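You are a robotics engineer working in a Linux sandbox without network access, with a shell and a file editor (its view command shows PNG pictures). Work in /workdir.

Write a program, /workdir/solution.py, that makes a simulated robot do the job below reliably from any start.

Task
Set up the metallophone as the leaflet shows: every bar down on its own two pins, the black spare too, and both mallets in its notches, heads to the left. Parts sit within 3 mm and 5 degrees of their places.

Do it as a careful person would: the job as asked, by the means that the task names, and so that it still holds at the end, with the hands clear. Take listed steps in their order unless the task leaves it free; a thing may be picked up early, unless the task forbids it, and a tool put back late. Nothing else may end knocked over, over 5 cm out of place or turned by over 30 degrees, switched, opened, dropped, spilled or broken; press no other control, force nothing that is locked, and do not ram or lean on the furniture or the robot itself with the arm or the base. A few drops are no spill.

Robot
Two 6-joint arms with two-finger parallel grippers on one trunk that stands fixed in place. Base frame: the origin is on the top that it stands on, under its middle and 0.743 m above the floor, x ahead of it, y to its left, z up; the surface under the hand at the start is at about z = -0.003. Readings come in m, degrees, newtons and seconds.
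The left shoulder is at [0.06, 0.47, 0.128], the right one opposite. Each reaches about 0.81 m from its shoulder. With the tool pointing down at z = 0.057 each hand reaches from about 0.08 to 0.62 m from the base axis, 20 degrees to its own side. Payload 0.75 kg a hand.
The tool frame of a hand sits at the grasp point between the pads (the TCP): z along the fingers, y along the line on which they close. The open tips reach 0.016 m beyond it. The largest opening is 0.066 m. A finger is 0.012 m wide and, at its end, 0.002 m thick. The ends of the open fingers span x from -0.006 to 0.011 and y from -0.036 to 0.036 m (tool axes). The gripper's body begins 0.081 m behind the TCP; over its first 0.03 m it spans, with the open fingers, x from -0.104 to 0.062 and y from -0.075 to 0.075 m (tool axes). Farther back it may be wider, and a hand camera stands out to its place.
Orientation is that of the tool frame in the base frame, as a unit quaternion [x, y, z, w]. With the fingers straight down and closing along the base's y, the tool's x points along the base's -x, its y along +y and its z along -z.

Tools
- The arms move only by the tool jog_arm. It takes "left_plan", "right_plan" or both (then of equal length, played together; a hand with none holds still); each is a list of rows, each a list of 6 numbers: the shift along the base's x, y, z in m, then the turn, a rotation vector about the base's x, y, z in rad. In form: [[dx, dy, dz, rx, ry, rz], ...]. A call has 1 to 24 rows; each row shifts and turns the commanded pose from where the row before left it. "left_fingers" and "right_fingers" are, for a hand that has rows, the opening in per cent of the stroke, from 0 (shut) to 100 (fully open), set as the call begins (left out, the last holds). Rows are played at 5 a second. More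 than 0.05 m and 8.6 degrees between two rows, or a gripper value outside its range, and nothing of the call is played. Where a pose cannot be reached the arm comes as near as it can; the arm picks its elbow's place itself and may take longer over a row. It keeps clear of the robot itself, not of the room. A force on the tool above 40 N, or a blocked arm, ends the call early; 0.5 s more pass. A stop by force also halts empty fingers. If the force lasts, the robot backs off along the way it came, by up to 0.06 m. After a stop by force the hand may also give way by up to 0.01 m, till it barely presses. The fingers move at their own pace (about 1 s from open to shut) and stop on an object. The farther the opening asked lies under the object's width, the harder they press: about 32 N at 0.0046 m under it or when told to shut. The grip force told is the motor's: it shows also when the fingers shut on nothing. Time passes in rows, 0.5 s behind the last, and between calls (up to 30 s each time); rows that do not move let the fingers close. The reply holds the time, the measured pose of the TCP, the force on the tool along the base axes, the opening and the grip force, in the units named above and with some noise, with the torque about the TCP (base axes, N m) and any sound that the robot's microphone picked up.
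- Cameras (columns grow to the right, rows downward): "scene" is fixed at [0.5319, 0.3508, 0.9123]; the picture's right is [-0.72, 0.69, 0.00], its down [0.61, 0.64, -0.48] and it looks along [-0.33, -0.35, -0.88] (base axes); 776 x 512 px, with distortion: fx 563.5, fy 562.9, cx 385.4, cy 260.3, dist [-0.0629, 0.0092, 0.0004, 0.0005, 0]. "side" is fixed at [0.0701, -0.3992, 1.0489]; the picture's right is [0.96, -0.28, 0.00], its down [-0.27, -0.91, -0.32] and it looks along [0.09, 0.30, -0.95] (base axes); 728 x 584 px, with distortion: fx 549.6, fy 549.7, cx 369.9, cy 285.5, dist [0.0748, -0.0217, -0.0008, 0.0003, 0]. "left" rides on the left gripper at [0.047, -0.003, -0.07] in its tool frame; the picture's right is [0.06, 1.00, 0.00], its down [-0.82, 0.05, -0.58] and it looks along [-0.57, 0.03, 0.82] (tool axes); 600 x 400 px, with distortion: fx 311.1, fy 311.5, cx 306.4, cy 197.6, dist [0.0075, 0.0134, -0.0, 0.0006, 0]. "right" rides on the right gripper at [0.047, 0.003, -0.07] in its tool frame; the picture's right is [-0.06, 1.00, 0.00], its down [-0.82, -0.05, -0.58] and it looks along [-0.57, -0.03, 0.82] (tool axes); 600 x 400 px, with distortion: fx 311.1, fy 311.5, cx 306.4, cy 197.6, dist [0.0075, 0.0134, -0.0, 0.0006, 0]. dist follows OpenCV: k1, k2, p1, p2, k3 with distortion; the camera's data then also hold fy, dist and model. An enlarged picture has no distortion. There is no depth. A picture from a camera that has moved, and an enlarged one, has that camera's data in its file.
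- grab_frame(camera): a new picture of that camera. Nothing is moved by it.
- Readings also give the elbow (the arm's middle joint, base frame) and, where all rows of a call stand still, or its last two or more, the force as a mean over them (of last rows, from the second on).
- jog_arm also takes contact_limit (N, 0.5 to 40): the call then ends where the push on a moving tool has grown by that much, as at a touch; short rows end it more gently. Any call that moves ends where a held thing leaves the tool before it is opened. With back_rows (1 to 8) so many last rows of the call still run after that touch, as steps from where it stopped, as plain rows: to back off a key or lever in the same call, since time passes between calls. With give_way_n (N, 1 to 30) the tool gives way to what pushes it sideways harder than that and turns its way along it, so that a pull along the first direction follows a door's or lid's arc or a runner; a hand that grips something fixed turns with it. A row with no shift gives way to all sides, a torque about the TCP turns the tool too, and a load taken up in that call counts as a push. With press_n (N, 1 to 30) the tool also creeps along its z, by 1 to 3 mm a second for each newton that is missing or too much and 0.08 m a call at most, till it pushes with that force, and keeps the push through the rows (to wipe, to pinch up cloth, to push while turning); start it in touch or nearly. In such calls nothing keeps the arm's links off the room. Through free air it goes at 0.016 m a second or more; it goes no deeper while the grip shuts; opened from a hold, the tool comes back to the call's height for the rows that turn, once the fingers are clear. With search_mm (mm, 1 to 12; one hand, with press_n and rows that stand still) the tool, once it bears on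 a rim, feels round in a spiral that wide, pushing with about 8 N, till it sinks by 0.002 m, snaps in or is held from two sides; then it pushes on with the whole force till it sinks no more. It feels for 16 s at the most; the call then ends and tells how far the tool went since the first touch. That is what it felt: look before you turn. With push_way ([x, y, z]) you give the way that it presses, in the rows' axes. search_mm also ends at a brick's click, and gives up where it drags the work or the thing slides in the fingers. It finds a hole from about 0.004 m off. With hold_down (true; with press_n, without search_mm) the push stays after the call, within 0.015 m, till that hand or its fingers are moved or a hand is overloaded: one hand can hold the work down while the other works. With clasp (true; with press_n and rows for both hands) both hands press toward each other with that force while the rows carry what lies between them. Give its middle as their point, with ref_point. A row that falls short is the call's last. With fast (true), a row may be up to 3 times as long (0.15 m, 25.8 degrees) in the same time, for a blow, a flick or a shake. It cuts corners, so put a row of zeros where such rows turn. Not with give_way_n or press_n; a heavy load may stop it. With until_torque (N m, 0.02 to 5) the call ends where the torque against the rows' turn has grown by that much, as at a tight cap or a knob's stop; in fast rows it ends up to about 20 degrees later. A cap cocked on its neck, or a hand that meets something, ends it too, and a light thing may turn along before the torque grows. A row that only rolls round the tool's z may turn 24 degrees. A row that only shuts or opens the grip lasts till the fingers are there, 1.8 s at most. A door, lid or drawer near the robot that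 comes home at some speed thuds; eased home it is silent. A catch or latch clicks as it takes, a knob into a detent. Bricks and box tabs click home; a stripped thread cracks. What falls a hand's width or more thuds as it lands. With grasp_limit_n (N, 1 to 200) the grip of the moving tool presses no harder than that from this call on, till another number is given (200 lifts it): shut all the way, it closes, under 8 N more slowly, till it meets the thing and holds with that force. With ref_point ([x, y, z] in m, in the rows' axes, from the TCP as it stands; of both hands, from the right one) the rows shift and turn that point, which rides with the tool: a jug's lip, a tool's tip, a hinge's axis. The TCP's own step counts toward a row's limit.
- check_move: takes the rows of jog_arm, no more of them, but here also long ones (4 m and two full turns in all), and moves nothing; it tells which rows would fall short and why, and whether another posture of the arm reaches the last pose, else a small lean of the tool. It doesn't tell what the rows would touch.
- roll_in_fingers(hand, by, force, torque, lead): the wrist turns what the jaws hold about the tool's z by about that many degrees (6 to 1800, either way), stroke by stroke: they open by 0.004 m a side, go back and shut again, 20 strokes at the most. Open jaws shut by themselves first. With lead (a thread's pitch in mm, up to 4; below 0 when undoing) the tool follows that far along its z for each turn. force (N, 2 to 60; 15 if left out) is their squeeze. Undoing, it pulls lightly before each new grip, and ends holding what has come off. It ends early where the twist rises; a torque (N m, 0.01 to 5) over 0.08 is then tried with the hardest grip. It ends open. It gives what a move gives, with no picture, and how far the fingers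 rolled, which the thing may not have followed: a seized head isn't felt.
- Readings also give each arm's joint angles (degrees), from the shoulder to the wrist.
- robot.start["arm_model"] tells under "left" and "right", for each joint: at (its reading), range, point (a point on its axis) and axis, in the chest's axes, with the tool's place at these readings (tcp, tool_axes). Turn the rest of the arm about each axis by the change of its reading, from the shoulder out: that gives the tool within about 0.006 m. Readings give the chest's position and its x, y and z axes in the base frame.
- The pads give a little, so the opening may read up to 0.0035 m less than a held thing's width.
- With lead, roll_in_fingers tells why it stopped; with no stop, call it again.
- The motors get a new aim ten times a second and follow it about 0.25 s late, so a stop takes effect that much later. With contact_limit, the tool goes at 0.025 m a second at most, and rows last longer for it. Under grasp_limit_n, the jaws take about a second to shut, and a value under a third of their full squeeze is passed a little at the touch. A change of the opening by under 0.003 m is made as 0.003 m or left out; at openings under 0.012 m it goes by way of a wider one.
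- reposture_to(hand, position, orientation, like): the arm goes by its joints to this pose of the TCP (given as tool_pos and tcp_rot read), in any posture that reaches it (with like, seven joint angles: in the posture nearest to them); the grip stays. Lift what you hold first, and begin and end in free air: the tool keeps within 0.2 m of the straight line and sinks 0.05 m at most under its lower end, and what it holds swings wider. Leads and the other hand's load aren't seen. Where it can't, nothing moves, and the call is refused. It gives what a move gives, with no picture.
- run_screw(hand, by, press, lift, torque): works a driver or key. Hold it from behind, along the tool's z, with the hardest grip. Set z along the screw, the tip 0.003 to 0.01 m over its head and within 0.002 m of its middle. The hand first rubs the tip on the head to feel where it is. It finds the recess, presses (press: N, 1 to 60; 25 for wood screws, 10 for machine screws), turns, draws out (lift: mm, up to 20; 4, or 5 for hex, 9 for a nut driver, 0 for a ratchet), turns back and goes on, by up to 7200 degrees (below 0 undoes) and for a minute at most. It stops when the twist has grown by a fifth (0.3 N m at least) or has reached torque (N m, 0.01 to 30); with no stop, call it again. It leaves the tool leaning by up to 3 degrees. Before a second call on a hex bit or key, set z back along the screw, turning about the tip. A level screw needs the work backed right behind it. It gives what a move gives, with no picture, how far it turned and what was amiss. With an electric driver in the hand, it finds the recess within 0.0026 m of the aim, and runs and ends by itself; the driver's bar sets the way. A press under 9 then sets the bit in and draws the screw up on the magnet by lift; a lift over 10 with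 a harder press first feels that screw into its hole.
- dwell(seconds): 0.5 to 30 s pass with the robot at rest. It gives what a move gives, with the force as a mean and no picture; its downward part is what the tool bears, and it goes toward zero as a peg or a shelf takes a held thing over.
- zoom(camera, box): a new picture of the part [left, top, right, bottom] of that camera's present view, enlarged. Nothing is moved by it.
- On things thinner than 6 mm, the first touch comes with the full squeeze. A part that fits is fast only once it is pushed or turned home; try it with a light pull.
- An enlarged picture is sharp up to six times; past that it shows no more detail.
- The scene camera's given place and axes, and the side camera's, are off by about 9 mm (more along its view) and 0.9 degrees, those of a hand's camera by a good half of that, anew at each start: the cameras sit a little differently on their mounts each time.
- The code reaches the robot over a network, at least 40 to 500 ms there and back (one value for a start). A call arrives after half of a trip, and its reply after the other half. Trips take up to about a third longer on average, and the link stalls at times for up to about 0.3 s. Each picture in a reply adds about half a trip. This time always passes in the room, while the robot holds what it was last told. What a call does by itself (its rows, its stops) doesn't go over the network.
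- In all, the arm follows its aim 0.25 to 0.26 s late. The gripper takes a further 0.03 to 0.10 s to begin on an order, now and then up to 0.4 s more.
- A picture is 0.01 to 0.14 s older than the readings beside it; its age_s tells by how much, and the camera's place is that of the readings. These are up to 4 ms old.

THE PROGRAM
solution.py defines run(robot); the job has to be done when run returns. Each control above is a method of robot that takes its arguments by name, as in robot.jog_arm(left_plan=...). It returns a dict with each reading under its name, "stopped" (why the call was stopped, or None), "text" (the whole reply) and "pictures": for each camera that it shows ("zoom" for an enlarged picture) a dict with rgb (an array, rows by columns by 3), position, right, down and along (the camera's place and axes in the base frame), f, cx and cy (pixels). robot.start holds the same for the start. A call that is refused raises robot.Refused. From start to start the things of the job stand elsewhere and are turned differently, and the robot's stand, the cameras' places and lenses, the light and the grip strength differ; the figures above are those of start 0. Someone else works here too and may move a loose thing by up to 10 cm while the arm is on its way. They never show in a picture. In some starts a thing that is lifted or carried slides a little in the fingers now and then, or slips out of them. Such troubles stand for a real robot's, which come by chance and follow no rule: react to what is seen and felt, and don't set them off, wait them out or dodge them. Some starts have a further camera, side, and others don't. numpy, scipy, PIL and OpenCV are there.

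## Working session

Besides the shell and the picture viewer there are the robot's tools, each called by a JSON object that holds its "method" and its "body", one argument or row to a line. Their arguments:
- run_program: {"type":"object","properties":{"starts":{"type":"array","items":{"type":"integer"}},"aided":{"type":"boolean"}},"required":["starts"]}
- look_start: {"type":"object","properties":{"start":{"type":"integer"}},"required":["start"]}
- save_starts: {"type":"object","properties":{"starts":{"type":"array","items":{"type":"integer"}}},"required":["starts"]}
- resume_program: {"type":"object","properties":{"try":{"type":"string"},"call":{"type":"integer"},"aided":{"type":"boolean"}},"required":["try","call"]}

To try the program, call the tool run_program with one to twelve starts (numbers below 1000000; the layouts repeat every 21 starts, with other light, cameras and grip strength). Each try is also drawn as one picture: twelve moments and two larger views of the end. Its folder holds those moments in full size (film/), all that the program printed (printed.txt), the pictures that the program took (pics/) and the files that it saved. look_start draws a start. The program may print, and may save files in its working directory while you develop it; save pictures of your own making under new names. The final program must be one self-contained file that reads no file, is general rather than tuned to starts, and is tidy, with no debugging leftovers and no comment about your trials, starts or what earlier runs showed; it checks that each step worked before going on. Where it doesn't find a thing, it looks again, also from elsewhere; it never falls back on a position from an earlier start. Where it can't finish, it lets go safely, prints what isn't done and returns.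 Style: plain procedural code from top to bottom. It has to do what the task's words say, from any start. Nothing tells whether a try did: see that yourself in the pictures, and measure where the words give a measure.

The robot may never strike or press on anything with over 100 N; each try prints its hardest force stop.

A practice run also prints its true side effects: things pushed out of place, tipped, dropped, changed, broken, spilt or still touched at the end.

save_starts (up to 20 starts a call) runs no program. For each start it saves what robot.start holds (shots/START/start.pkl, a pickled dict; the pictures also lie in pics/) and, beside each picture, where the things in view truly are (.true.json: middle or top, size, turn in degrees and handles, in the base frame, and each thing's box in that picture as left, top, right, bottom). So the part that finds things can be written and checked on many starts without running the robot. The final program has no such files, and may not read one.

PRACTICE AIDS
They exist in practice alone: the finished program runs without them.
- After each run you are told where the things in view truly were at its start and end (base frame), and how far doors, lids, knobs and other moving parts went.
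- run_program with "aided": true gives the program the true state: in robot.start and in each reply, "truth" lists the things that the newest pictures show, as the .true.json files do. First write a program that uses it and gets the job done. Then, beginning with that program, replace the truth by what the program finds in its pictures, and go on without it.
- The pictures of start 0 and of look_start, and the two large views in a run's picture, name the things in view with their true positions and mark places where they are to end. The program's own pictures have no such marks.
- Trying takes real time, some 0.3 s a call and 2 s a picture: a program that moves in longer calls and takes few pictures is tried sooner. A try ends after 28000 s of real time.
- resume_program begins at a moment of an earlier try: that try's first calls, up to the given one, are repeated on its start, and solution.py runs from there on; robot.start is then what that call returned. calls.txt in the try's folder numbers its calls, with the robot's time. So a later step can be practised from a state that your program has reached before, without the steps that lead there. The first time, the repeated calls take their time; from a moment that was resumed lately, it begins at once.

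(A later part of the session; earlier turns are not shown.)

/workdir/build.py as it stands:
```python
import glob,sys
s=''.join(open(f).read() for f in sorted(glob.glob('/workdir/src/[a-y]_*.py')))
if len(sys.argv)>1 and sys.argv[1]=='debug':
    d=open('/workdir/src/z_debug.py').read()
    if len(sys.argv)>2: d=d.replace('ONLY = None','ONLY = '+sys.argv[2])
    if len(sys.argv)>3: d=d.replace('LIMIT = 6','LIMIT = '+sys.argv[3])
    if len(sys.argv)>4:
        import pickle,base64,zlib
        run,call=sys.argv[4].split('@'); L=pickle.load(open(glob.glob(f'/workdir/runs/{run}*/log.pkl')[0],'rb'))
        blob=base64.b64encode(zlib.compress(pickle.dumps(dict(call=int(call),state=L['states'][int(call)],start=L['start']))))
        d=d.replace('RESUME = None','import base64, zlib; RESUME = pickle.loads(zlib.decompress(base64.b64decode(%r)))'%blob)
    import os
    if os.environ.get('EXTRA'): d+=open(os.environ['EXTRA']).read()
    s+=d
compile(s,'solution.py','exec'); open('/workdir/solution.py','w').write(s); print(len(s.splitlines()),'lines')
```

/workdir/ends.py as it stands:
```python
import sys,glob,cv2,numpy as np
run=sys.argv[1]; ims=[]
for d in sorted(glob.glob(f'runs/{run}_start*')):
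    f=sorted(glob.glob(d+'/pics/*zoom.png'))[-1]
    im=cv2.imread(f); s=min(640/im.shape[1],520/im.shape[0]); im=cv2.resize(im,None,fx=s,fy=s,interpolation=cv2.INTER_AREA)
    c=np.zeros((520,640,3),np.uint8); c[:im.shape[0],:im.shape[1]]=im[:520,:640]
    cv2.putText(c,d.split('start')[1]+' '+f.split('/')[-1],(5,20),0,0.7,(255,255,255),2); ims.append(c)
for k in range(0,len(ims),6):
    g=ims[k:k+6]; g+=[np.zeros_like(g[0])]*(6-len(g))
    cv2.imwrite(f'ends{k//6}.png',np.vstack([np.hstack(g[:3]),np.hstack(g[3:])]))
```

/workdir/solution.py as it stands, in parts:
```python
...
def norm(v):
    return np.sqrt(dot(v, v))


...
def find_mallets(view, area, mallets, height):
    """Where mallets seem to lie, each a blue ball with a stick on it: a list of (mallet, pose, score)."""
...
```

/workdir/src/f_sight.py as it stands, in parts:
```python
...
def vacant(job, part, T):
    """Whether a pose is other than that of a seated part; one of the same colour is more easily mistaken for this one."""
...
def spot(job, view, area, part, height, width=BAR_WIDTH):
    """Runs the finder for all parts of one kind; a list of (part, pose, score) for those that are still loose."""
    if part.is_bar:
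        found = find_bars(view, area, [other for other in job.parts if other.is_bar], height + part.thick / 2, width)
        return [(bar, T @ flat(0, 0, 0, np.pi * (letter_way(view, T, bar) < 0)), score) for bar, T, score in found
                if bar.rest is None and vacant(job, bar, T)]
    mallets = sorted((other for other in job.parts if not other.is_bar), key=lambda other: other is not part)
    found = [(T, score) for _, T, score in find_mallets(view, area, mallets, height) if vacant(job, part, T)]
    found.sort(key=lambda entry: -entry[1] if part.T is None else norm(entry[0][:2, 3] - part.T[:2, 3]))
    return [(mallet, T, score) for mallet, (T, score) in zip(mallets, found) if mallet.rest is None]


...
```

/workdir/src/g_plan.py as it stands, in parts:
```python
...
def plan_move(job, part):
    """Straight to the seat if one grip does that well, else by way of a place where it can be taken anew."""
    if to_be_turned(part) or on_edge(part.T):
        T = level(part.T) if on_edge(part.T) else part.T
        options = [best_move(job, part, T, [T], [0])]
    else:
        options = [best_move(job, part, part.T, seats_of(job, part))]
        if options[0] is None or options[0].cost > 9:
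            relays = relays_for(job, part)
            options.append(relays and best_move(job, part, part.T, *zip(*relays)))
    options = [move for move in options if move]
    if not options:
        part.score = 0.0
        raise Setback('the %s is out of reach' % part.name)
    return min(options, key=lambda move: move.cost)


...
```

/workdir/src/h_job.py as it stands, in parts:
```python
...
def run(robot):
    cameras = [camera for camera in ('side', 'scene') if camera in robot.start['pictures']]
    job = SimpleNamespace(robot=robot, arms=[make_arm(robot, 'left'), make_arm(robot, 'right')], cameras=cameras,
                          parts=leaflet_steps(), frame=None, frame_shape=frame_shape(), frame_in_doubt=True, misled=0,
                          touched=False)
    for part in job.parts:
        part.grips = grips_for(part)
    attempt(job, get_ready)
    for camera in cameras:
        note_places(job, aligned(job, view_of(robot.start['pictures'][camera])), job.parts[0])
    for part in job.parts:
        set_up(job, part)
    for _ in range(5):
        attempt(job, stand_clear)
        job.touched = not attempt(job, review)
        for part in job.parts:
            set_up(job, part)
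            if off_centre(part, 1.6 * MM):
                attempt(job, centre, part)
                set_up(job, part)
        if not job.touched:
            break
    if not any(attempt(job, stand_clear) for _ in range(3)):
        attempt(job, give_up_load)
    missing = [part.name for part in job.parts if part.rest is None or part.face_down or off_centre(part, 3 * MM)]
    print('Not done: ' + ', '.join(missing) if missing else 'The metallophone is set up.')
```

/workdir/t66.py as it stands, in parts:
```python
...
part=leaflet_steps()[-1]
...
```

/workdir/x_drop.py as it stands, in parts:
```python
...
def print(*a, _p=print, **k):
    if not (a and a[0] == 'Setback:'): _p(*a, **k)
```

```bash
cd /workdir && python3 - <<'E'
def sub(f,a,b):
    s=open(f).read(); assert s.count(a)==1,(f,a,s.count(a)); open(f,'w').write(s.replace(a,b))
sub('src/g_plan.py',"""    if not options:
        part.score = 0.0
""","""    if not options:
        part.ruled_out.append(part.T[:2, 3])
        part.score = 0.0
""")
sub('src/h_job.py',"""    cameras = [camera for camera in ('side', 'scene') if camera in robot.start['pictures']]
""","""    cameras = [camera for camera in ('side', 'scene') if camera in robot.start['pictures']]
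    cameras.sort(key=lambda camera: robot.start['pictures'][camera]['along'][2])
""")
sub('src/f_sight.py','''    """Runs the finder for all parts of one kind; a list of (part, pose, score) for those that are still loose."""
''','''    """Runs the finder for all parts of one kind; a list of (part, pose, score) for those that are still loose.

    What looks like a mallet far beyond the frame is print on the leaflet that stands there.
    """
''')
sub('src/f_sight.py',"""    found = [(T, score) for _, T, score in find_mallets(view, area, mallets, height) if vacant(job, part, T)]
""","""    found = [(T, score) for _, T, score in find_mallets(view, area, mallets, height)
             if vacant(job, part, T) and T[0, 3] < job.frame[0, 3] + 0.35]
""")
E
python3 build.py; awk 'length>128' solution.py; diff old/final_048.py solution.py; cp -r src old/src_v15; grep -n "job.frame is None\|frame=None" solution.py
```

```text
2126 lines
1199c1199,1202
<     """Runs the finder for all parts of one kind; a list of (part, pose, score) for those that are still loose."""
---
>     """Runs the finder for all parts of one kind; a list of (part, pose, score) for those that are still loose.
> 
>     What looks like a mallet far beyond the frame is print on the leaflet that stands there.
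>     """
1205c1208,1209
<     found = [(T, score) for _, T, score in find_mallets(view, area, mallets, height) if vacant(job, part, T)]
---
>     found = [(T, score) for _, T, score in find_mallets(view, area, mallets, height)
>              if vacant(job, part, T) and T[0, 3] < job.frame[0, 3] + 0.35]
1614a1619
>         part.ruled_out.append(part.T[:2, 3])
2096a2102
>     cameras.sort(key=lambda camera: robot.start['pictures'][camera]['along'][2])
2104:                          parts=leaflet_steps(), frame=None, frame_shape=frame_shape(), frame_in_doubt=True, misled=0,
```

{"method": "run_program", "body": {
  "starts": [116,74,113,114,115,118,119,120,126,127,137,158]
}}

```text
start 116: the program ran to its end; ended at 1334 s after 552 calls; force stops 0; side effects: none; picture: runs/049_start116/film.png
truly, at the start (base frame, m): metallophone frame middle [0.312, -0.025, 0.02], turned -102.0 degrees; long red bar middle [0.312, 0.34, 0.009], turned -15.0 degrees; long orange bar middle [0.41, -0.393, 0.009], turned 18.0 degrees; long yellow bar middle [0.443, 0.305, 0.009], turned -15.0 degrees; long green bar middle [0.581, -0.337, 0.009], turned 18.0 degrees; long teal bar middle [0.225, 0.363, 0.009], turned -15.0 degrees; long blue bar middle [0.496, -0.365, 0.009], turned 18.0 degrees; long purple bar middle [0.486, 0.294, 0.009], turned -15.0 degrees; short red bar middle [0.539, -0.351, 0.009], turned 18.0 degrees; short orange bar middle [0.356, 0.328, 0.009], turned -15.0 degrees; short yellow bar middle [0.367, -0.406, 0.009], turned 18.0 degrees; short green bar middle [0.624, -0.323, 0.009], turned 18.0 degrees; short teal bar middle [0.269, 0.351, 0.009], turned -15.0 degrees; short blue bar middle [0.453, -0.379, 0.009], turned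 18.0 degrees; spare black bar middle [0.399, 0.317, 0.009], turned -15.0 degrees; ball mallet middle [0.512, -0.025, 0.012], turned -95.0 degrees
truly, at the end (base frame, m): metallophone frame middle [0.312, -0.024, 0.02], turned -102.0 degrees; long red bar middle [0.37, 0.129, 0.037], turned -102.0 degrees; long orange bar middle [0.366, 0.103, 0.037], turned -102.0 degrees; long yellow bar middle [0.361, 0.077, 0.037], turned -102.0 degrees; long green bar middle [0.354, 0.05, 0.037], turned -102.0 degrees; long teal bar middle [0.349, 0.024, 0.037], turned -102.0 degrees; long blue bar middle [0.343, -0.002, 0.037], turned -102.0 degrees; long purple bar middle [0.338, -0.029, 0.037], turned -102.0 degrees; short red bar middle [0.332, -0.055, 0.037], turned -102.0 degrees; short orange bar middle [0.326, -0.082, 0.037], turned -102.0 degrees; short yellow bar middle [0.321, -0.108, 0.037], turned -102.0 degrees; short green bar middle [0.315, -0.134, 0.037], turned -102.0 degrees; short teal bar middle [0.31, -0.161, 0.037], turned -102.0 degrees; short blue bar middle [0.304, -0.188, 0.037], turned -102.0 degrees; spare black bar middle [0.39, -0.155, 0.017], turned 169.0 degrees; ball mallet middle [0.241, -0.011, 0.019], turned -102.0 degrees
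The metallophone is set up.

start 74: the program ran to its end; ended at 1200 s after 550 calls; force stops 0; side effects: none; picture: runs/049_start74/film.png
truly, at the start (base frame, m): metallophone frame middle [0.312, -0.025, 0.02], turned -102.0 degrees; long red bar middle [0.312, 0.34, 0.009], turned -15.0 degrees; long orange bar middle [0.41, -0.393, 0.009], turned 18.0 degrees; long yellow bar middle [0.443, 0.305, 0.009], turned -15.0 degrees; long green bar middle [0.581, -0.337, 0.009], turned 18.0 degrees; long teal bar middle [0.225, 0.363, 0.009], turned -15.0 degrees; long blue bar middle [0.496, -0.365, 0.009], turned 18.0 degrees; long purple bar middle [0.486, 0.294, 0.009], turned -15.0 degrees; short red bar middle [0.539, -0.351, 0.009], turned 18.0 degrees; short orange bar middle [0.356, 0.328, 0.009], turned -15.0 degrees; short yellow bar middle [0.367, -0.406, 0.009], turned 18.0 degrees; short green bar middle [0.624, -0.323, 0.009], turned 18.0 degrees; short teal bar middle [0.269, 0.351, 0.009], turned -15.0 degrees; short blue bar middle [0.453, -0.379, 0.009], turned 18.0 degrees; spare black bar middle [0.399, 0.317, 0.009], turned -15.0 degrees; ball mallet middle [0.512, -0.025, 0.012], turned -95.0 degrees
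truly, at the end (base frame, m): metallophone frame middle [0.312, -0.024, 0.02], turned -102.0 degrees; long red bar middle [0.372, 0.129, 0.037], turned -102.0 degrees; long orange bar middle [0.365, 0.103, 0.037], turned -102.0 degrees; long yellow bar middle [0.36, 0.077, 0.037], turned -102.0 degrees; long green bar middle [0.354, 0.05, 0.037], turned -102.0 degrees; long teal bar middle [0.349, 0.024, 0.037], turned -102.0 degrees; long blue bar middle [0.344, -0.003, 0.037], turned -102.0 degrees; long purple bar middle [0.337, -0.029, 0.037], turned -102.0 degrees; short red bar middle [0.332, -0.055, 0.037], turned -102.0 degrees; short orange bar middle [0.326, -0.082, 0.037], turned -102.0 degrees; short yellow bar middle [0.321, -0.108, 0.037], turned -102.0 degrees; short green bar middle [0.317, -0.136, 0.037], turned -102.0 degrees; short teal bar middle [0.31, -0.162, 0.037], turned -102.0 degrees; short blue bar middle [0.305, -0.189, 0.037], turned -102.0 degrees; spare black bar middle [0.39, -0.155, 0.017], turned 168.0 degrees; ball mallet middle [0.24, -0.011, 0.019], turned -102.0 degrees
The metallophone is set up.

start 113: the program ran to its end; ended at 1161 s after 521 calls; force stops 0; side effects: none; picture: runs/049_start113/film.png
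truly, at the start (base frame, m): metallophone frame middle [0.305, 0.052, 0.028], turned -94.0 degrees; long red bar middle [0.409, 0.377, 0.018], turned -2.0 degrees; long orange bar middle [0.216, -0.339, 0.018], turned 1.0 degrees; long yellow bar middle [0.544, 0.372, 0.018], turned -2.0 degrees; long green bar middle [0.396, -0.336, 0.018], turned 1.0 degrees; long teal bar middle [0.319, 0.381, 0.018], turned -2.0 degrees; long blue bar middle [0.306, -0.337, 0.018], turned 1.0 degrees; long purple bar middle [0.589, 0.37, 0.018], turned -2.0 degrees; short red bar middle [0.351, -0.336, 0.018], turned 1.0 degrees; short orange bar middle [0.454, 0.375, 0.018], turned -2.0 degrees; short yellow bar middle [0.171, -0.339, 0.018], turned 1.0 degrees; short green bar middle [0.441, -0.335, 0.018], turned 1.0 degrees; short teal bar middle [0.364, 0.379, 0.018], turned -2.0 degrees; short blue bar middle [0.273, -0.266, 0.011], turned 162.0 degrees; spare black bar middle [0.499, 0.374, 0.018], turned -2.0 degrees; ball mallet middle [0.46, -0.005, 0.02], turned -91.0 degrees
truly, at the end (base frame, m): metallophone frame middle [0.305, 0.052, 0.028], turned -94.0 degrees; long red bar middle [0.343, 0.211, 0.046], turned -94.0 degrees; long orange bar middle [0.341, 0.185, 0.046], turned -94.0 degrees; long yellow bar middle [0.338, 0.157, 0.046], turned -93.0 degrees; long green bar middle [0.338, 0.132, 0.046], turned -94.0 degrees; long teal bar middle [0.336, 0.104, 0.046], turned -94.0 degrees; long blue bar middle [0.334, 0.078, 0.046], turned -94.0 degrees; long purple bar middle [0.332, 0.05, 0.046], turned -94.0 degrees; short red bar middle [0.33, 0.022, 0.046], turned -94.0 degrees; short orange bar middle [0.329, -0.004, 0.046], turned -94.0 degrees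; short yellow bar middle [0.327, -0.03, 0.046], turned -94.0 degrees; short green bar middle [0.326, -0.057, 0.046], turned -94.0 degrees; short teal bar middle [0.324, -0.084, 0.046], turned -94.0 degrees; short blue bar middle [0.321, -0.112, 0.046], turned -94.0 degrees; spare black bar middle [0.401, -0.067, 0.026], turned 176.0 degrees; ball mallet middle [0.2, 0.057, 0.027], turned -94.0 degrees
Setback: the right arm was stopped: stopped in row 4 (right hand): the held thing left the tool; the commanded pose is now the measured one
The metallophone is set up.

start 114: the program ran to its end; ended at 1087 s after 503 calls; force stops 0; side effects: none; picture: runs/049_start114/film.png
truly, at the start (base frame, m): metallophone frame middle [0.26, 0.041, 0.024], turned 0.0 degrees; long red bar middle [0.325, 0.344, 0.014], turned 17.0 degrees; long orange bar middle [0.198, -0.215, 0.014], turned -22.0 degrees; long yellow bar middle [0.454, 0.383, 0.014], turned 17.0 degrees; long green bar middle [0.365, -0.283, 0.014], turned -22.0 degrees; long teal bar middle [0.239, 0.317, 0.014], turned 17.0 degrees; long blue bar middle [0.282, -0.249, 0.014], turned -22.0 degrees; long purple bar middle [0.497, 0.397, 0.014], turned 17.0 degrees; short red bar middle [0.324, -0.266, 0.014], turned -22.0 degrees; short orange bar middle [0.368, 0.357, 0.014], turned 17.0 degrees; short yellow bar middle [0.157, -0.199, 0.014], turned -22.0 degrees; short green bar middle [0.407, -0.299, 0.014], turned -22.0 degrees; short teal bar middle [0.282, 0.33, 0.014], turned 17.0 degrees; short blue bar middle [0.228, -0.311, 0.006], turned -15.0 degrees; spare black bar middle [0.411, 0.37, 0.014], turned 17.0 degrees; ball mallet middle [0.494, 0.008, 0.016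], turned -97.0 degrees
truly, at the end (base frame, m): metallophone frame middle [0.259, 0.041, 0.024], turned 0.0 degrees; long red bar middle [0.097, 0.069, 0.042], turned -1.0 degrees; long orange bar middle [0.124, 0.068, 0.042], turned 0.0 degrees; long yellow bar middle [0.151, 0.069, 0.042], turned 0.0 degrees; long green bar middle [0.178, 0.068, 0.042], turned 0.0 degrees; long teal bar middle [0.205, 0.068, 0.042], turned 0.0 degrees; long blue bar middle [0.232, 0.068, 0.042], turned 0.0 degrees; long purple bar middle [0.259, 0.068, 0.042], turned 0.0 degrees; short red bar middle [0.286, 0.067, 0.042], turned 0.0 degrees; short orange bar middle [0.313, 0.067, 0.042], turned 0.0 degrees; short yellow bar middle [0.34, 0.068, 0.042], turned 0.0 degrees; short green bar middle [0.367, 0.067, 0.042], turned 0.0 degrees; short teal bar middle [0.394, 0.067, 0.042], turned 0.0 degrees; short blue bar middle [0.421, 0.069, 0.042], turned 0.0 degrees; spare black bar middle [0.371, 0.145, 0.022], turned -90.0 degrees; ball mallet middle [0.26, -0.062, 0.023], turned 0.0 degrees
The metallophone is set up.

start 115: the program ran to its end; ended at 1122 s after 519 calls; force stops 0; side effects: none; picture: runs/049_start115/film.png
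truly, at the start (base frame, m): metallophone frame middle [0.305, 0.033, 0.025], turned -82.0 degrees; long red bar middle [0.281, 0.359, 0.015], turned 14.0 degrees; long orange bar middle [0.388, -0.321, 0.015], turned 20.0 degrees; long yellow bar middle [0.412, 0.392, 0.015], turned 14.0 degrees; long green bar middle [0.557, -0.259, 0.015], turned 20.0 degrees; long teal bar middle [0.193, 0.338, 0.015], turned 14.0 degrees; long blue bar middle [0.472, -0.29, 0.015], turned 20.0 degrees; long purple bar middle [0.455, 0.403, 0.015], turned 14.0 degrees; short red bar middle [0.514, -0.274, 0.015], turned 20.0 degrees; short orange bar middle [0.324, 0.37, 0.015], turned 14.0 degrees; short yellow bar middle [0.345, -0.336, 0.015], turned 20.0 degrees; short green bar middle [0.599, -0.243, 0.015], turned 20.0 degrees; short teal bar middle [0.237, 0.349, 0.015], turned 14.0 degrees; short blue bar middle [0.43, -0.305, 0.015], turned 20.0 degrees; spare black bar middle [0.368, 0.381, 0.015], turned 14.0 degrees; ball mallet middle [0.463, 0.066, 0.017], turned -79.0 degrees
truly, at the end (base frame, m): metallophone frame middle [0.305, 0.033, 0.025], turned -82.0 degrees; long red bar middle [0.31, 0.198, 0.043], turned -82.0 degrees; long orange bar middle [0.313, 0.171, 0.043], turned -82.0 degrees; long yellow bar middle [0.317, 0.144, 0.043], turned -82.0 degrees; long green bar middle [0.32, 0.118, 0.043], turned -82.0 degrees; long teal bar middle [0.325, 0.091, 0.043], turned -82.0 degrees; long blue bar middle [0.328, 0.064, 0.043], turned -82.0 degrees; long purple bar middle [0.331, 0.038, 0.043], turned -82.0 degrees; short red bar middle [0.335, 0.011, 0.043], turned -82.0 degrees; short orange bar middle [0.338, -0.016, 0.043], turned -82.0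 degrees; short yellow bar middle [0.343, -0.043, 0.043], turned -82.0 degrees; short green bar middle [0.346, -0.069, 0.043], turned -82.0 degrees; short teal bar middle [0.349, -0.096, 0.043], turned -82.0 degrees; short blue bar middle [0.354, -0.124, 0.043], turned -82.0 degrees; spare black bar middle [0.423, -0.064, 0.023], turned -172.0 degrees; ball mallet middle [0.232, 0.022, 0.024], turned -82.0 degrees
Setback: the left arm was stopped: stopped in row 8 (left hand): the held thing left the tool; the commanded pose is now the measured one
The metallophone is set up.

start 118: the program ran to its end; ended at 1175 s after 527 calls; force stops 0; side effects: none; picture: runs/049_start118/film.png
truly, at the start (base frame, m): metallophone frame middle [0.279, -0.034, 0.022], turned -75.0 degrees; long red bar middle [0.19, 0.283, 0.012], turned 12.0 degrees; long orange bar middle [0.338, -0.372, 0.012], turned 25.0 degrees; long yellow bar middle [0.322, 0.31, 0.012], turned 12.0 degrees; long green bar middle [0.501, -0.296, 0.012], turned 25.0 degrees; long teal bar middle [0.102, 0.265, 0.012], turned 12.0 degrees; long blue bar middle [0.419, -0.334, 0.012], turned 25.0 degrees; long purple bar middle [0.366, 0.319, 0.012], turned 12.0 degrees; short red bar middle [0.46, -0.315, 0.012], turned 25.0 degrees; short orange bar middle [0.234, 0.292, 0.012], turned 12.0 degrees; short yellow bar middle [0.297, -0.391, 0.012], turned 25.0 degrees; short green bar middle [0.541, -0.276, 0.012], turned 25.0 degrees; short teal bar middle [0.146, 0.274, 0.012], turned 12.0 degrees; short blue bar middle [0.424, -0.43, -0.001], turned -135.0 degrees; spare black bar middle [0.278, 0.301, 0.012], turned 12.0 degrees; ball mallet middle [0.44, -0.021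, 0.014], turned -78.0 degrees
truly, at the end (base frame, m): metallophone frame middle [0.279, -0.034, 0.022], turned -75.0 degrees; long red bar middle [0.262, 0.131, 0.04], turned -75.0 degrees; long orange bar middle [0.269, 0.105, 0.04], turned -75.0 degrees; long yellow bar middle [0.276, 0.078, 0.04], turned -75.0 degrees; long green bar middle [0.284, 0.053, 0.04], turned -75.0 degrees; long teal bar middle [0.291, 0.026, 0.04], turned -76.0 degrees; long blue bar middle [0.297, 0.0, 0.04], turned -75.0 degrees; long purple bar middle [0.303, -0.026, 0.04], turned -75.0 degrees; short red bar middle [0.311, -0.052, 0.04], turned -74.0 degrees; short orange bar middle [0.317, -0.078, 0.04], turned -75.0 degrees; short yellow bar middle [0.326, -0.104, 0.04], turned -75.0 degrees; short green bar middle [0.333, -0.132, 0.04], turned -75.0 degrees; short teal bar middle [0.34, -0.156, 0.04], turned -75.0 degrees; short blue bar middle [0.346, -0.183, 0.04], turned -75.0 degrees; spare black bar middle [0.407, -0.115, 0.02], turned -165.0 degrees; ball mallet middle [0.178, -0.062, 0.021], turned -75.0 degrees
The metallophone is set up.

start 119: the program ran to its end; ended at 1380 s after 601 calls; force stops 0; side effects: none; picture: runs/049_start119/film.png
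truly, at the start (base frame, m): metallophone frame middle [0.256, -0.08, 0.019], turned -73.0 degrees; long red bar middle [0.275, 0.254, 0.009], turned 22.0 degrees; long orange bar middle [0.345, -0.387, 0.009], turned 10.0 degrees; long yellow bar middle [0.401, 0.304, 0.009], turned 22.0 degrees; long green bar middle [0.522, -0.356, 0.009], turned 10.0 degrees; long teal bar middle [0.192, 0.22, 0.009], turned 22.0 degrees; long blue bar middle [0.434, -0.371, 0.009], turned 10.0 degrees; long purple bar middle [0.443, 0.32, 0.009], turned 22.0 degrees; short red bar middle [0.478, -0.363, 0.009], turned 10.0 degrees; short orange bar middle [0.317, 0.27, 0.009], turned 22.0 degrees; short yellow bar middle [0.301, -0.394, 0.009], turned 10.0 degrees; short green bar middle [0.567, -0.348, 0.009], turned 10.0 degrees; short teal bar middle [0.233, 0.237, 0.009], turned 22.0 degrees; short blue bar middle [0.389, -0.379, 0.009], turned 10.0 degrees; spare black bar middle [0.359, 0.287, 0.009], turned 22.0 degrees; ball mallet middle [0.471, -0.103, 0.011], turned -77.0 degrees
truly, at the end (base frame, m): metallophone frame middle [0.256, -0.079, 0.019], turned -73.0 degrees; long red bar middle [0.234, 0.084, 0.037], turned -73.0 degrees; long orange bar middle [0.242, 0.059, 0.037], turned -73.0 degrees; long yellow bar middle [0.25, 0.033, 0.037], turned -73.0 degrees; long green bar middle [0.259, 0.008, 0.037], turned -73.0 degrees; long teal bar middle [0.267, -0.019, 0.037], turned -73.0 degrees; long blue bar middle [0.275, -0.046, 0.037], turned -73.0 degrees; long purple bar middle [0.282, -0.07, 0.037], turned -74.0 degrees; short red bar middle [0.289, -0.097, 0.037], turned -73.0 degrees; short orange bar middle [0.297, -0.123, 0.037], turned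 -73.0 degrees; short yellow bar middle [0.305, -0.148, 0.037], turned -73.0 degrees; short green bar middle [0.312, -0.174, 0.037], turned -73.0 degrees; short teal bar middle [0.32, -0.199, 0.037], turned -73.0 degrees; short blue bar middle [0.328, -0.227, 0.037], turned -73.0 degrees; spare black bar middle [0.388, -0.156, 0.017], turned -163.0 degrees; ball mallet middle [0.187, -0.101, 0.018], turned -73.0 degrees
Setback: the right arm was stopped: stopped in row 5 (right hand): the held thing left the tool; the commanded pose is now the measured one
The metallophone is set up.

start 120: the program ran to its end; ended at 1163 s after 513 calls; force stops 0; side effects: none; picture: runs/049_start120/film.png
truly, at the start (base frame, m): metallophone frame middle [0.269, -0.062, 0.026], turned 97.0 degrees; long red bar middle [0.398, 0.305, 0.016], turned 10.0 degrees; long orange bar middle [0.399, -0.34, 0.016], turned 10.0 degrees; long yellow bar middle [0.531, 0.328, 0.016], turned 10.0 degrees; long green bar middle [0.576, -0.308, 0.016], turned 10.0 degrees; long teal bar middle [0.31, 0.29, 0.016], turned 10.0 degrees; long blue bar middle [0.487, -0.324, 0.016], turned 10.0 degrees; long purple bar middle [0.576, 0.335, 0.016], turned 10.0 degrees; short red bar middle [0.531, -0.316, 0.016], turned 10.0 degrees; short orange bar middle [0.443, 0.313, 0.016], turned 10.0 degrees; short yellow bar middle [0.354, -0.347, 0.016], turned 10.0 degrees; short green bar middle [0.62, -0.3, 0.016], turned 10.0 degrees; short teal bar middle [0.354, 0.298, 0.016], turned 10.0 degrees; short blue bar middle [0.443, -0.332, 0.016], turned 10.0 degrees; spare black bar middle [0.487, 0.32, 0.016], turned 10.0 degrees; ball mallet middle [0.486, -0.095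, 0.019], turned -91.0 degrees
truly, at the end (base frame, m): metallophone frame middle [0.269, -0.062, 0.026], turned 97.0 degrees; long red bar middle [0.26, -0.227, 0.044], turned 97.0 degrees; long orange bar middle [0.258, -0.199, 0.044], turned 96.0 degrees; long yellow bar middle [0.254, -0.174, 0.044], turned 96.0 degrees; long green bar middle [0.251, -0.147, 0.044], turned 97.0 degrees; long teal bar middle [0.247, -0.12, 0.044], turned 97.0 degrees; long blue bar middle [0.246, -0.093, 0.044], turned 97.0 degrees; long purple bar middle [0.241, -0.066, 0.044], turned 97.0 degrees; short red bar middle [0.238, -0.04, 0.044], turned 97.0 degrees; short orange bar middle [0.235, -0.013, 0.044], turned 97.0 degrees; short yellow bar middle [0.233, 0.014, 0.044], turned 97.0 degrees; short green bar middle [0.23, 0.041, 0.044], turned 97.0 degrees; short teal bar middle [0.226, 0.068, 0.044], turned 97.0 degrees; short blue bar middle [0.224, 0.096, 0.044], turned 96.0 degrees; spare black bar middle [0.153, 0.038, 0.024], turned 6.0 degrees; ball mallet middle [0.371, -0.048, 0.026], turned 96.0 degrees
The metallophone is set up.

start 126: the program ran to its end; ended at 1213 s after 549 calls; force stops 0; side effects: none; picture: runs/049_start126/film.png
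truly, at the start (base frame, m): metallophone frame middle [0.287, -0.088, 0.026], turned -96.0 degrees; long red bar middle [0.141, 0.233, 0.015], turned 7.0 degrees; long orange bar middle [0.309, -0.453, 0.015], turned 23.0 degrees; long yellow bar middle [0.275, 0.249, 0.015], turned 7.0 degrees; long green bar middle [0.475, -0.383, 0.015], turned 23.0 degrees; long teal bar middle [0.051, 0.222, 0.015], turned 7.0 degrees; long blue bar middle [0.392, -0.418, 0.015], turned 23.0 degrees; long purple bar middle [0.319, 0.255, 0.015], turned 7.0 degrees; short red bar middle [0.433, -0.401, 0.015], turned 23.0 degrees; short orange bar middle [0.185, 0.238, 0.015], turned 7.0 degrees; short yellow bar middle [0.267, -0.47, 0.015], turned 23.0 degrees; short green bar middle [0.516, -0.366, 0.015], turned 23.0 degrees; short teal bar middle [0.096, 0.228, 0.015], turned 7.0 degrees; short blue bar middle [0.35, -0.435, 0.015], turned 23.0 degrees; spare black bar middle [0.23, 0.244, 0.015], turned 7.0 degrees; ball mallet middle [0.457, -0.088, 0.018], turned -89.0 degrees
truly, at the end (base frame, m): metallophone frame middle [0.287, -0.088, 0.026], turned -96.0 degrees; long red bar middle [0.331, 0.072, 0.043], turned -96.0 degrees; long orange bar middle [0.327, 0.045, 0.043], turned -96.0 degrees; long yellow bar middle [0.325, 0.017, 0.043], turned -95.0 degrees; long green bar middle [0.323, -0.009, 0.043], turned -96.0 degrees; long teal bar middle [0.319, -0.036, 0.043], turned -96.0 degrees; long blue bar middle [0.316, -0.062, 0.043], turned -96.0 degrees; long purple bar middle [0.314, -0.089, 0.043], turned -96.0 degrees; short red bar middle [0.313, -0.118, 0.043], turned -95.0 degrees; short orange bar middle [0.31, -0.143, 0.043], turned -96.0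 degrees; short yellow bar middle [0.307, -0.17, 0.043], turned -96.0 degrees; short green bar middle [0.305, -0.197, 0.043], turned -96.0 degrees; short teal bar middle [0.301, -0.224, 0.043], turned -96.0 degrees; short blue bar middle [0.299, -0.252, 0.043], turned -96.0 degrees; spare black bar middle [0.379, -0.209, 0.023], turned 174.0 degrees; ball mallet middle [0.215, -0.083, 0.025], turned -96.0 degrees
The metallophone is set up.

start 127: the program ran to its end; ended at 1193 s after 556 calls; force stops 0; side effects: none; picture: runs/049_start127/film.png
truly, at the start (base frame, m): metallophone frame middle [0.272, -0.002, 0.021], turned 102.0 degrees; long red bar middle [0.311, 0.362, 0.011], turned 11.0 degrees; long orange bar middle [0.239, -0.378, 0.011], turned 15.0 degrees; long yellow bar middle [0.443, 0.389, 0.011], turned 11.0 degrees; long green bar middle [0.412, -0.331, 0.011], turned 15.0 degrees; long teal bar middle [0.222, 0.345, 0.011], turned 11.0 degrees; long blue bar middle [0.326, -0.355, 0.011], turned 15.0 degrees; long purple bar middle [0.487, 0.397, 0.011], turned 11.0 degrees; short red bar middle [0.369, -0.343, 0.011], turned 15.0 degrees; short orange bar middle [0.355, 0.371, 0.011], turned 11.0 degrees; short yellow bar middle [0.195, -0.39, 0.011], turned 15.0 degrees; short green bar middle [0.456, -0.319, 0.011], turned 15.0 degrees; short teal bar middle [0.266, 0.354, 0.011], turned 11.0 degrees; short blue bar middle [0.291, -0.425, 0.006], turned -157.0 degrees; spare black bar middle [0.399, 0.38, 0.011], turned 11.0 degrees; ball mallet middle [0.44, -0.062, 0.013], turned -81.0 degrees
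truly, at the end (base frame, m): metallophone frame middle [0.272, -0.002, 0.021], turned 102.0 degrees; long red bar middle [0.278, -0.166, 0.039], turned 102.0 degrees; long orange bar middle [0.274, -0.14, 0.039], turned 101.0 degrees; long yellow bar middle [0.268, -0.114, 0.039], turned 101.0 degrees; long green bar middle [0.262, -0.088, 0.039], turned 102.0 degrees; long teal bar middle [0.255, -0.062, 0.039], turned 102.0 degrees; long blue bar middle [0.25, -0.035, 0.039], turned 102.0 degrees; long purple bar middle [0.245, -0.009, 0.039], turned 102.0 degrees; short red bar middle [0.239, 0.017, 0.039], turned 102.0 degrees; short orange bar middle [0.233, 0.044, 0.039], turned 102.0 degrees; short yellow bar middle [0.228, 0.07, 0.039], turned 102.0 degrees; short green bar middle [0.222, 0.097, 0.039], turned 102.0 degrees; short teal bar middle [0.217, 0.123, 0.039], turned 102.0 degrees; short blue bar middle [0.212, 0.151, 0.039], turned 102.0 degrees; spare black bar middle [0.146, 0.087, 0.019], turned 12.0 degrees; ball mallet middle [0.373, 0.02, 0.02], turned 102.0 degrees
The metallophone is set up.

start 137: the program ran to its end; ended at 1224 s after 567 calls; force stops 0; side effects: none; picture: runs/049_start137/film.png
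truly, at the start (base frame, m): metallophone frame middle [0.312, -0.024, 0.02], turned -102.0 degrees; long red bar middle [0.312, 0.34, 0.009], turned -15.0 degrees; long orange bar middle [0.41, -0.392, 0.009], turned 18.0 degrees; long yellow bar middle [0.443, 0.305, 0.009], turned -15.0 degrees; long green bar middle [0.582, -0.337, 0.009], turned 18.0 degrees; long teal bar middle [0.225, 0.363, 0.009], turned -15.0 degrees; long blue bar middle [0.496, -0.365, 0.009], turned 18.0 degrees; long purple bar middle [0.486, 0.294, 0.009], turned -15.0 degrees; short red bar middle [0.539, -0.351, 0.009], turned 18.0 degrees; short orange bar middle [0.356, 0.328, 0.009], turned -15.0 degrees; short yellow bar middle [0.368, -0.406, 0.009], turned 18.0 degrees; short green bar middle [0.624, -0.323, 0.009], turned 18.0 degrees; short teal bar middle [0.269, 0.352, 0.009], turned -15.0 degrees; short blue bar middle [0.453, -0.378, 0.009], turned 18.0 degrees; spare black bar middle [0.399, 0.317, 0.009], turned -15.0 degrees; ball mallet middle [0.512, -0.024, 0.012], turned -95.0 degrees
truly, at the end (base frame, m): metallophone frame middle [0.312, -0.024, 0.02], turned -102.0 degrees; long red bar middle [0.371, 0.13, 0.037], turned -102.0 degrees; long orange bar middle [0.366, 0.102, 0.037], turned -102.0 degrees; long yellow bar middle [0.36, 0.076, 0.037], turned -103.0 degrees; long green bar middle [0.354, 0.051, 0.037], turned -102.0 degrees; long teal bar middle [0.349, 0.024, 0.037], turned -102.0 degrees; long blue bar middle [0.343, -0.002, 0.037], turned -102.0 degrees; long purple bar middle [0.338, -0.029, 0.037], turned -102.0 degrees; short red bar middle [0.332, -0.055, 0.037], turned -102.0 degrees; short orange bar middle [0.326, -0.082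, 0.037], turned -102.0 degrees; short yellow bar middle [0.322, -0.109, 0.037], turned -102.0 degrees; short green bar middle [0.315, -0.135, 0.037], turned -102.0 degrees; short teal bar middle [0.309, -0.162, 0.037], turned -101.0 degrees; short blue bar middle [0.304, -0.189, 0.037], turned -101.0 degrees; spare black bar middle [0.39, -0.156, 0.017], turned 168.0 degrees; ball mallet middle [0.21, -0.005, 0.019], turned -102.0 degrees
The metallophone is set up.

start 158: the program ran to its end; ended at 1218 s after 559 calls; force stops 0; side effects: none; picture: runs/049_start158/film.png
truly, at the start (base frame, m): metallophone frame middle [0.312, -0.025, 0.02], turned -102.0 degrees; long red bar middle [0.312, 0.34, 0.009], turned -15.0 degrees; long orange bar middle [0.41, -0.393, 0.009], turned 18.0 degrees; long yellow bar middle [0.443, 0.305, 0.009], turned -15.0 degrees; long green bar middle [0.581, -0.337, 0.009], turned 18.0 degrees; long teal bar middle [0.225, 0.363, 0.009], turned -15.0 degrees; long blue bar middle [0.496, -0.365, 0.009], turned 18.0 degrees; long purple bar middle [0.486, 0.294, 0.009], turned -15.0 degrees; short red bar middle [0.539, -0.351, 0.009], turned 18.0 degrees; short orange bar middle [0.356, 0.328, 0.009], turned -15.0 degrees; short yellow bar middle [0.367, -0.406, 0.009], turned 18.0 degrees; short green bar middle [0.624, -0.323, 0.009], turned 18.0 degrees; short teal bar middle [0.269, 0.351, 0.009], turned -15.0 degrees; short blue bar middle [0.453, -0.379, 0.009], turned 18.0 degrees; spare black bar middle [0.399, 0.317, 0.009], turned -15.0 degrees; ball mallet middle [0.512, -0.025, 0.012], turned -95.0 degrees
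truly, at the end (base frame, m): metallophone frame middle [0.312, -0.025, 0.02], turned -102.0 degrees; long red bar middle [0.372, 0.129, 0.037], turned -102.0 degrees; long orange bar middle [0.367, 0.103, 0.037], turned -102.0 degrees; long yellow bar middle [0.361, 0.077, 0.037], turned -102.0 degrees; long green bar middle [0.355, 0.05, 0.037], turned -102.0 degrees; long teal bar middle [0.35, 0.024, 0.037], turned -102.0 degrees; long blue bar middle [0.344, -0.003, 0.037], turned -102.0 degrees; long purple bar middle [0.339, -0.03, 0.037], turned -103.0 degrees; short red bar middle [0.332, -0.055, 0.037], turned -102.0 degrees; short orange bar middle [0.327, -0.082, 0.037], turned -102.0 degrees; short yellow bar middle [0.323, -0.109, 0.037], turned -101.0 degrees; short green bar middle [0.318, -0.135, 0.037], turned -102.0 degrees; short teal bar middle [0.31, -0.161, 0.037], turned -102.0 degrees; short blue bar middle [0.305, -0.19, 0.037], turned -102.0 degrees; spare black bar middle [0.39, -0.155, 0.017], turned 168.0 degrees; ball mallet middle [0.241, -0.012, 0.019], turned -102.0 degrees
The metallophone is set up.
```

```bash
cd /workdir && python3 ends.py 049 && cp solution.py old/final_049.py && python3 - <<'E'
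import numpy as np
# end truth as reported: frame x,y,turn ; 13 bars ; spare ; mallet
D={
116:((.312,-.024,-102),[(.37,.129),(.366,.103),(.361,.077),(.354,.05),(.349,.024),(.343,-.002),(.338,-.029),(.332,-.055),(.326,-.082),(.321,-.108),(.315,-.134),(.31,-.161),(.304,-.188)],(.39,-.155),(.241,-.011)),
74:((.312,-.024,-102),[(.372,.129),(.365,.103),(.36,.077),(.354,.05),(.349,.024),(.344,-.003),(.337,-.029),(.332,-.055),(.326,-.082),(.321,-.108),(.317,-.136),(.31,-.162),(.305,-.189)],(.39,-.155),(.24,-.011)),
113:((.305,.052,-94),[(.343,.211),(.341,.185),(.338,.157),(.338,.132),(.336,.104),(.334,.078),(.332,.05),(.33,.022),(.329,-.004),(.327,-.03),(.326,-.057),(.324,-.084),(.321,-.112)],(.401,-.067),(.2,.057)),
114:((.259,.041,0),[(.097,.069),(.124,.068),(.151,.069),(.178,.068),(.205,.068),(.232,.068),(.259,.068),(.286,.067),(.313,.067),(.34,.068),(.367,.067),(.394,.067),(.421,.069)],(.371,.145),(.26,-.062)),
115:((.305,.033,-82),[(.31,.198),(.313,.171),(.317,.144),(.32,.118),(.325,.091),(.328,.064),(.331,.038),(.335,.011),(.338,-.016),(.343,-.043),(.346,-.069),(.349,-.096),(.354,-.124)],(.423,-.064),(.232,.022)),
118:((.279,-.034,-75),[(.262,.131),(.269,.105),(.276,.078),(.284,.053),(.291,.026),(.297,0),(.303,-.026),(.311,-.052),(.317,-.078),(.326,-.104),(.333,-.132),(.34,-.156),(.346,-.183)],(.407,-.115),(.178,-.062)),
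119:((.256,-.079,-73),[(.234,.084),(.242,.059),(.25,.033),(.259,.008),(.267,-.019),(.275,-.046),(.282,-.07),(.289,-.097),(.297,-.123),(.305,-.148),(.312,-.174),(.32,-.199),(.328,-.227)],(.388,-.156),(.187,-.101)),
120:((.269,-.062,97),[(.26,-.227),(.258,-.199),(.254,-.174),(.251,-.147),(.247,-.12),(.246,-.093),(.241,-.066),(.238,-.04),(.235,-.013),(.233,.014),(.23,.041),(.226,.068),(.224,.096)],(.153,.038),(.371,-.048)),
126:((.287,-.088,-96),[(.331,.072),(.327,.045),(.325,.017),(.323,-.009),(.319,-.036),(.316,-.062),(.314,-.089),(.313,-.118),(.31,-.143),(.307,-.17),(.305,-.197),(.301,-.224),(.299,-.252)],(.379,-.209),(.215,-.083)),
127:((.272,-.002,102),[(.278,-.166),(.274,-.14),(.268,-.114),(.262,-.088),(.255,-.062),(.25,-.035),(.245,-.009),(.239,.017),(.233,.044),(.228,.07),(.222,.097),(.217,.123),(.212,.151)],(.146,.087),(.373,.02)),
137:((.312,-.024,-102),[(.371,.13),(.366,.102),(.36,.076),(.354,.051),(.349,.024),(.343,-.002),(.338,-.029),(.332,-.055),(.326,-.082),(.322,-.109),(.315,-.135),(.309,-.162),(.304,-.189)],(.39,-.156),(.21,-.005)),
158:((.312,-.025,-102),[(.372,.129),(.367,.103),(.361,.077),(.355,.05),(.35,.024),(.344,-.003),(.339,-.03),(.332,-.055),(.327,-.082),(.323,-.109),(.318,-.135),(.31,-.161),(.305,-.19)],(.39,-.155),(.241,-.012))}
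for k,(f,b,s,m) in D.items():
    a=np.radians(f[2]); R=np.array([[np.cos(a),-np.sin(a)],[np.sin(a),np.cos(a)]])
    L=lambda p:(np.array(p)-f[:2])@R*1000
    e=np.linalg.norm(L(b)-np.c_[27*np.arange(-6,7),np.full(13,27)],axis=1)
    print(k,'worst bar %.1f'%e.max(),'spare %.1f'%np.linalg.norm(L(s)-(112,104)),'mallet',L(m).round(1))
E
```

```text
116 worst bar 2.1 spare 0.5 mallet [  2.  -72.2]
74 worst bar 1.6 spare 0.5 mallet [  2.3 -73.1]
113 worst bar 1.7 spare 0.1 mallet [   2.3 -105.1]
114 worst bar 1.0 spare 0.0 mallet [   1. -103.]
115 worst bar 1.8 spare 0.8 mallet [  0.7 -73.8]
118 worst bar 2.4 spare 1.5 mallet [   0.9 -104.8]
119 worst bar 1.9 spare 0.4 mallet [  0.9 -72.4]
120 worst bar 2.1 spare 1.7 mallet [   1.5 -102.9]
126 worst bar 2.7 spare 1.3 mallet [  2.6 -72.1]
127 worst bar 2.4 spare 1.5 mallet [   0.5 -103.4]
137 worst bar 1.9 spare 0.9 mallet [   2.6 -103.7]
158 worst bar 2.4 spare 1.3 mallet [  2.  -72.2]
```

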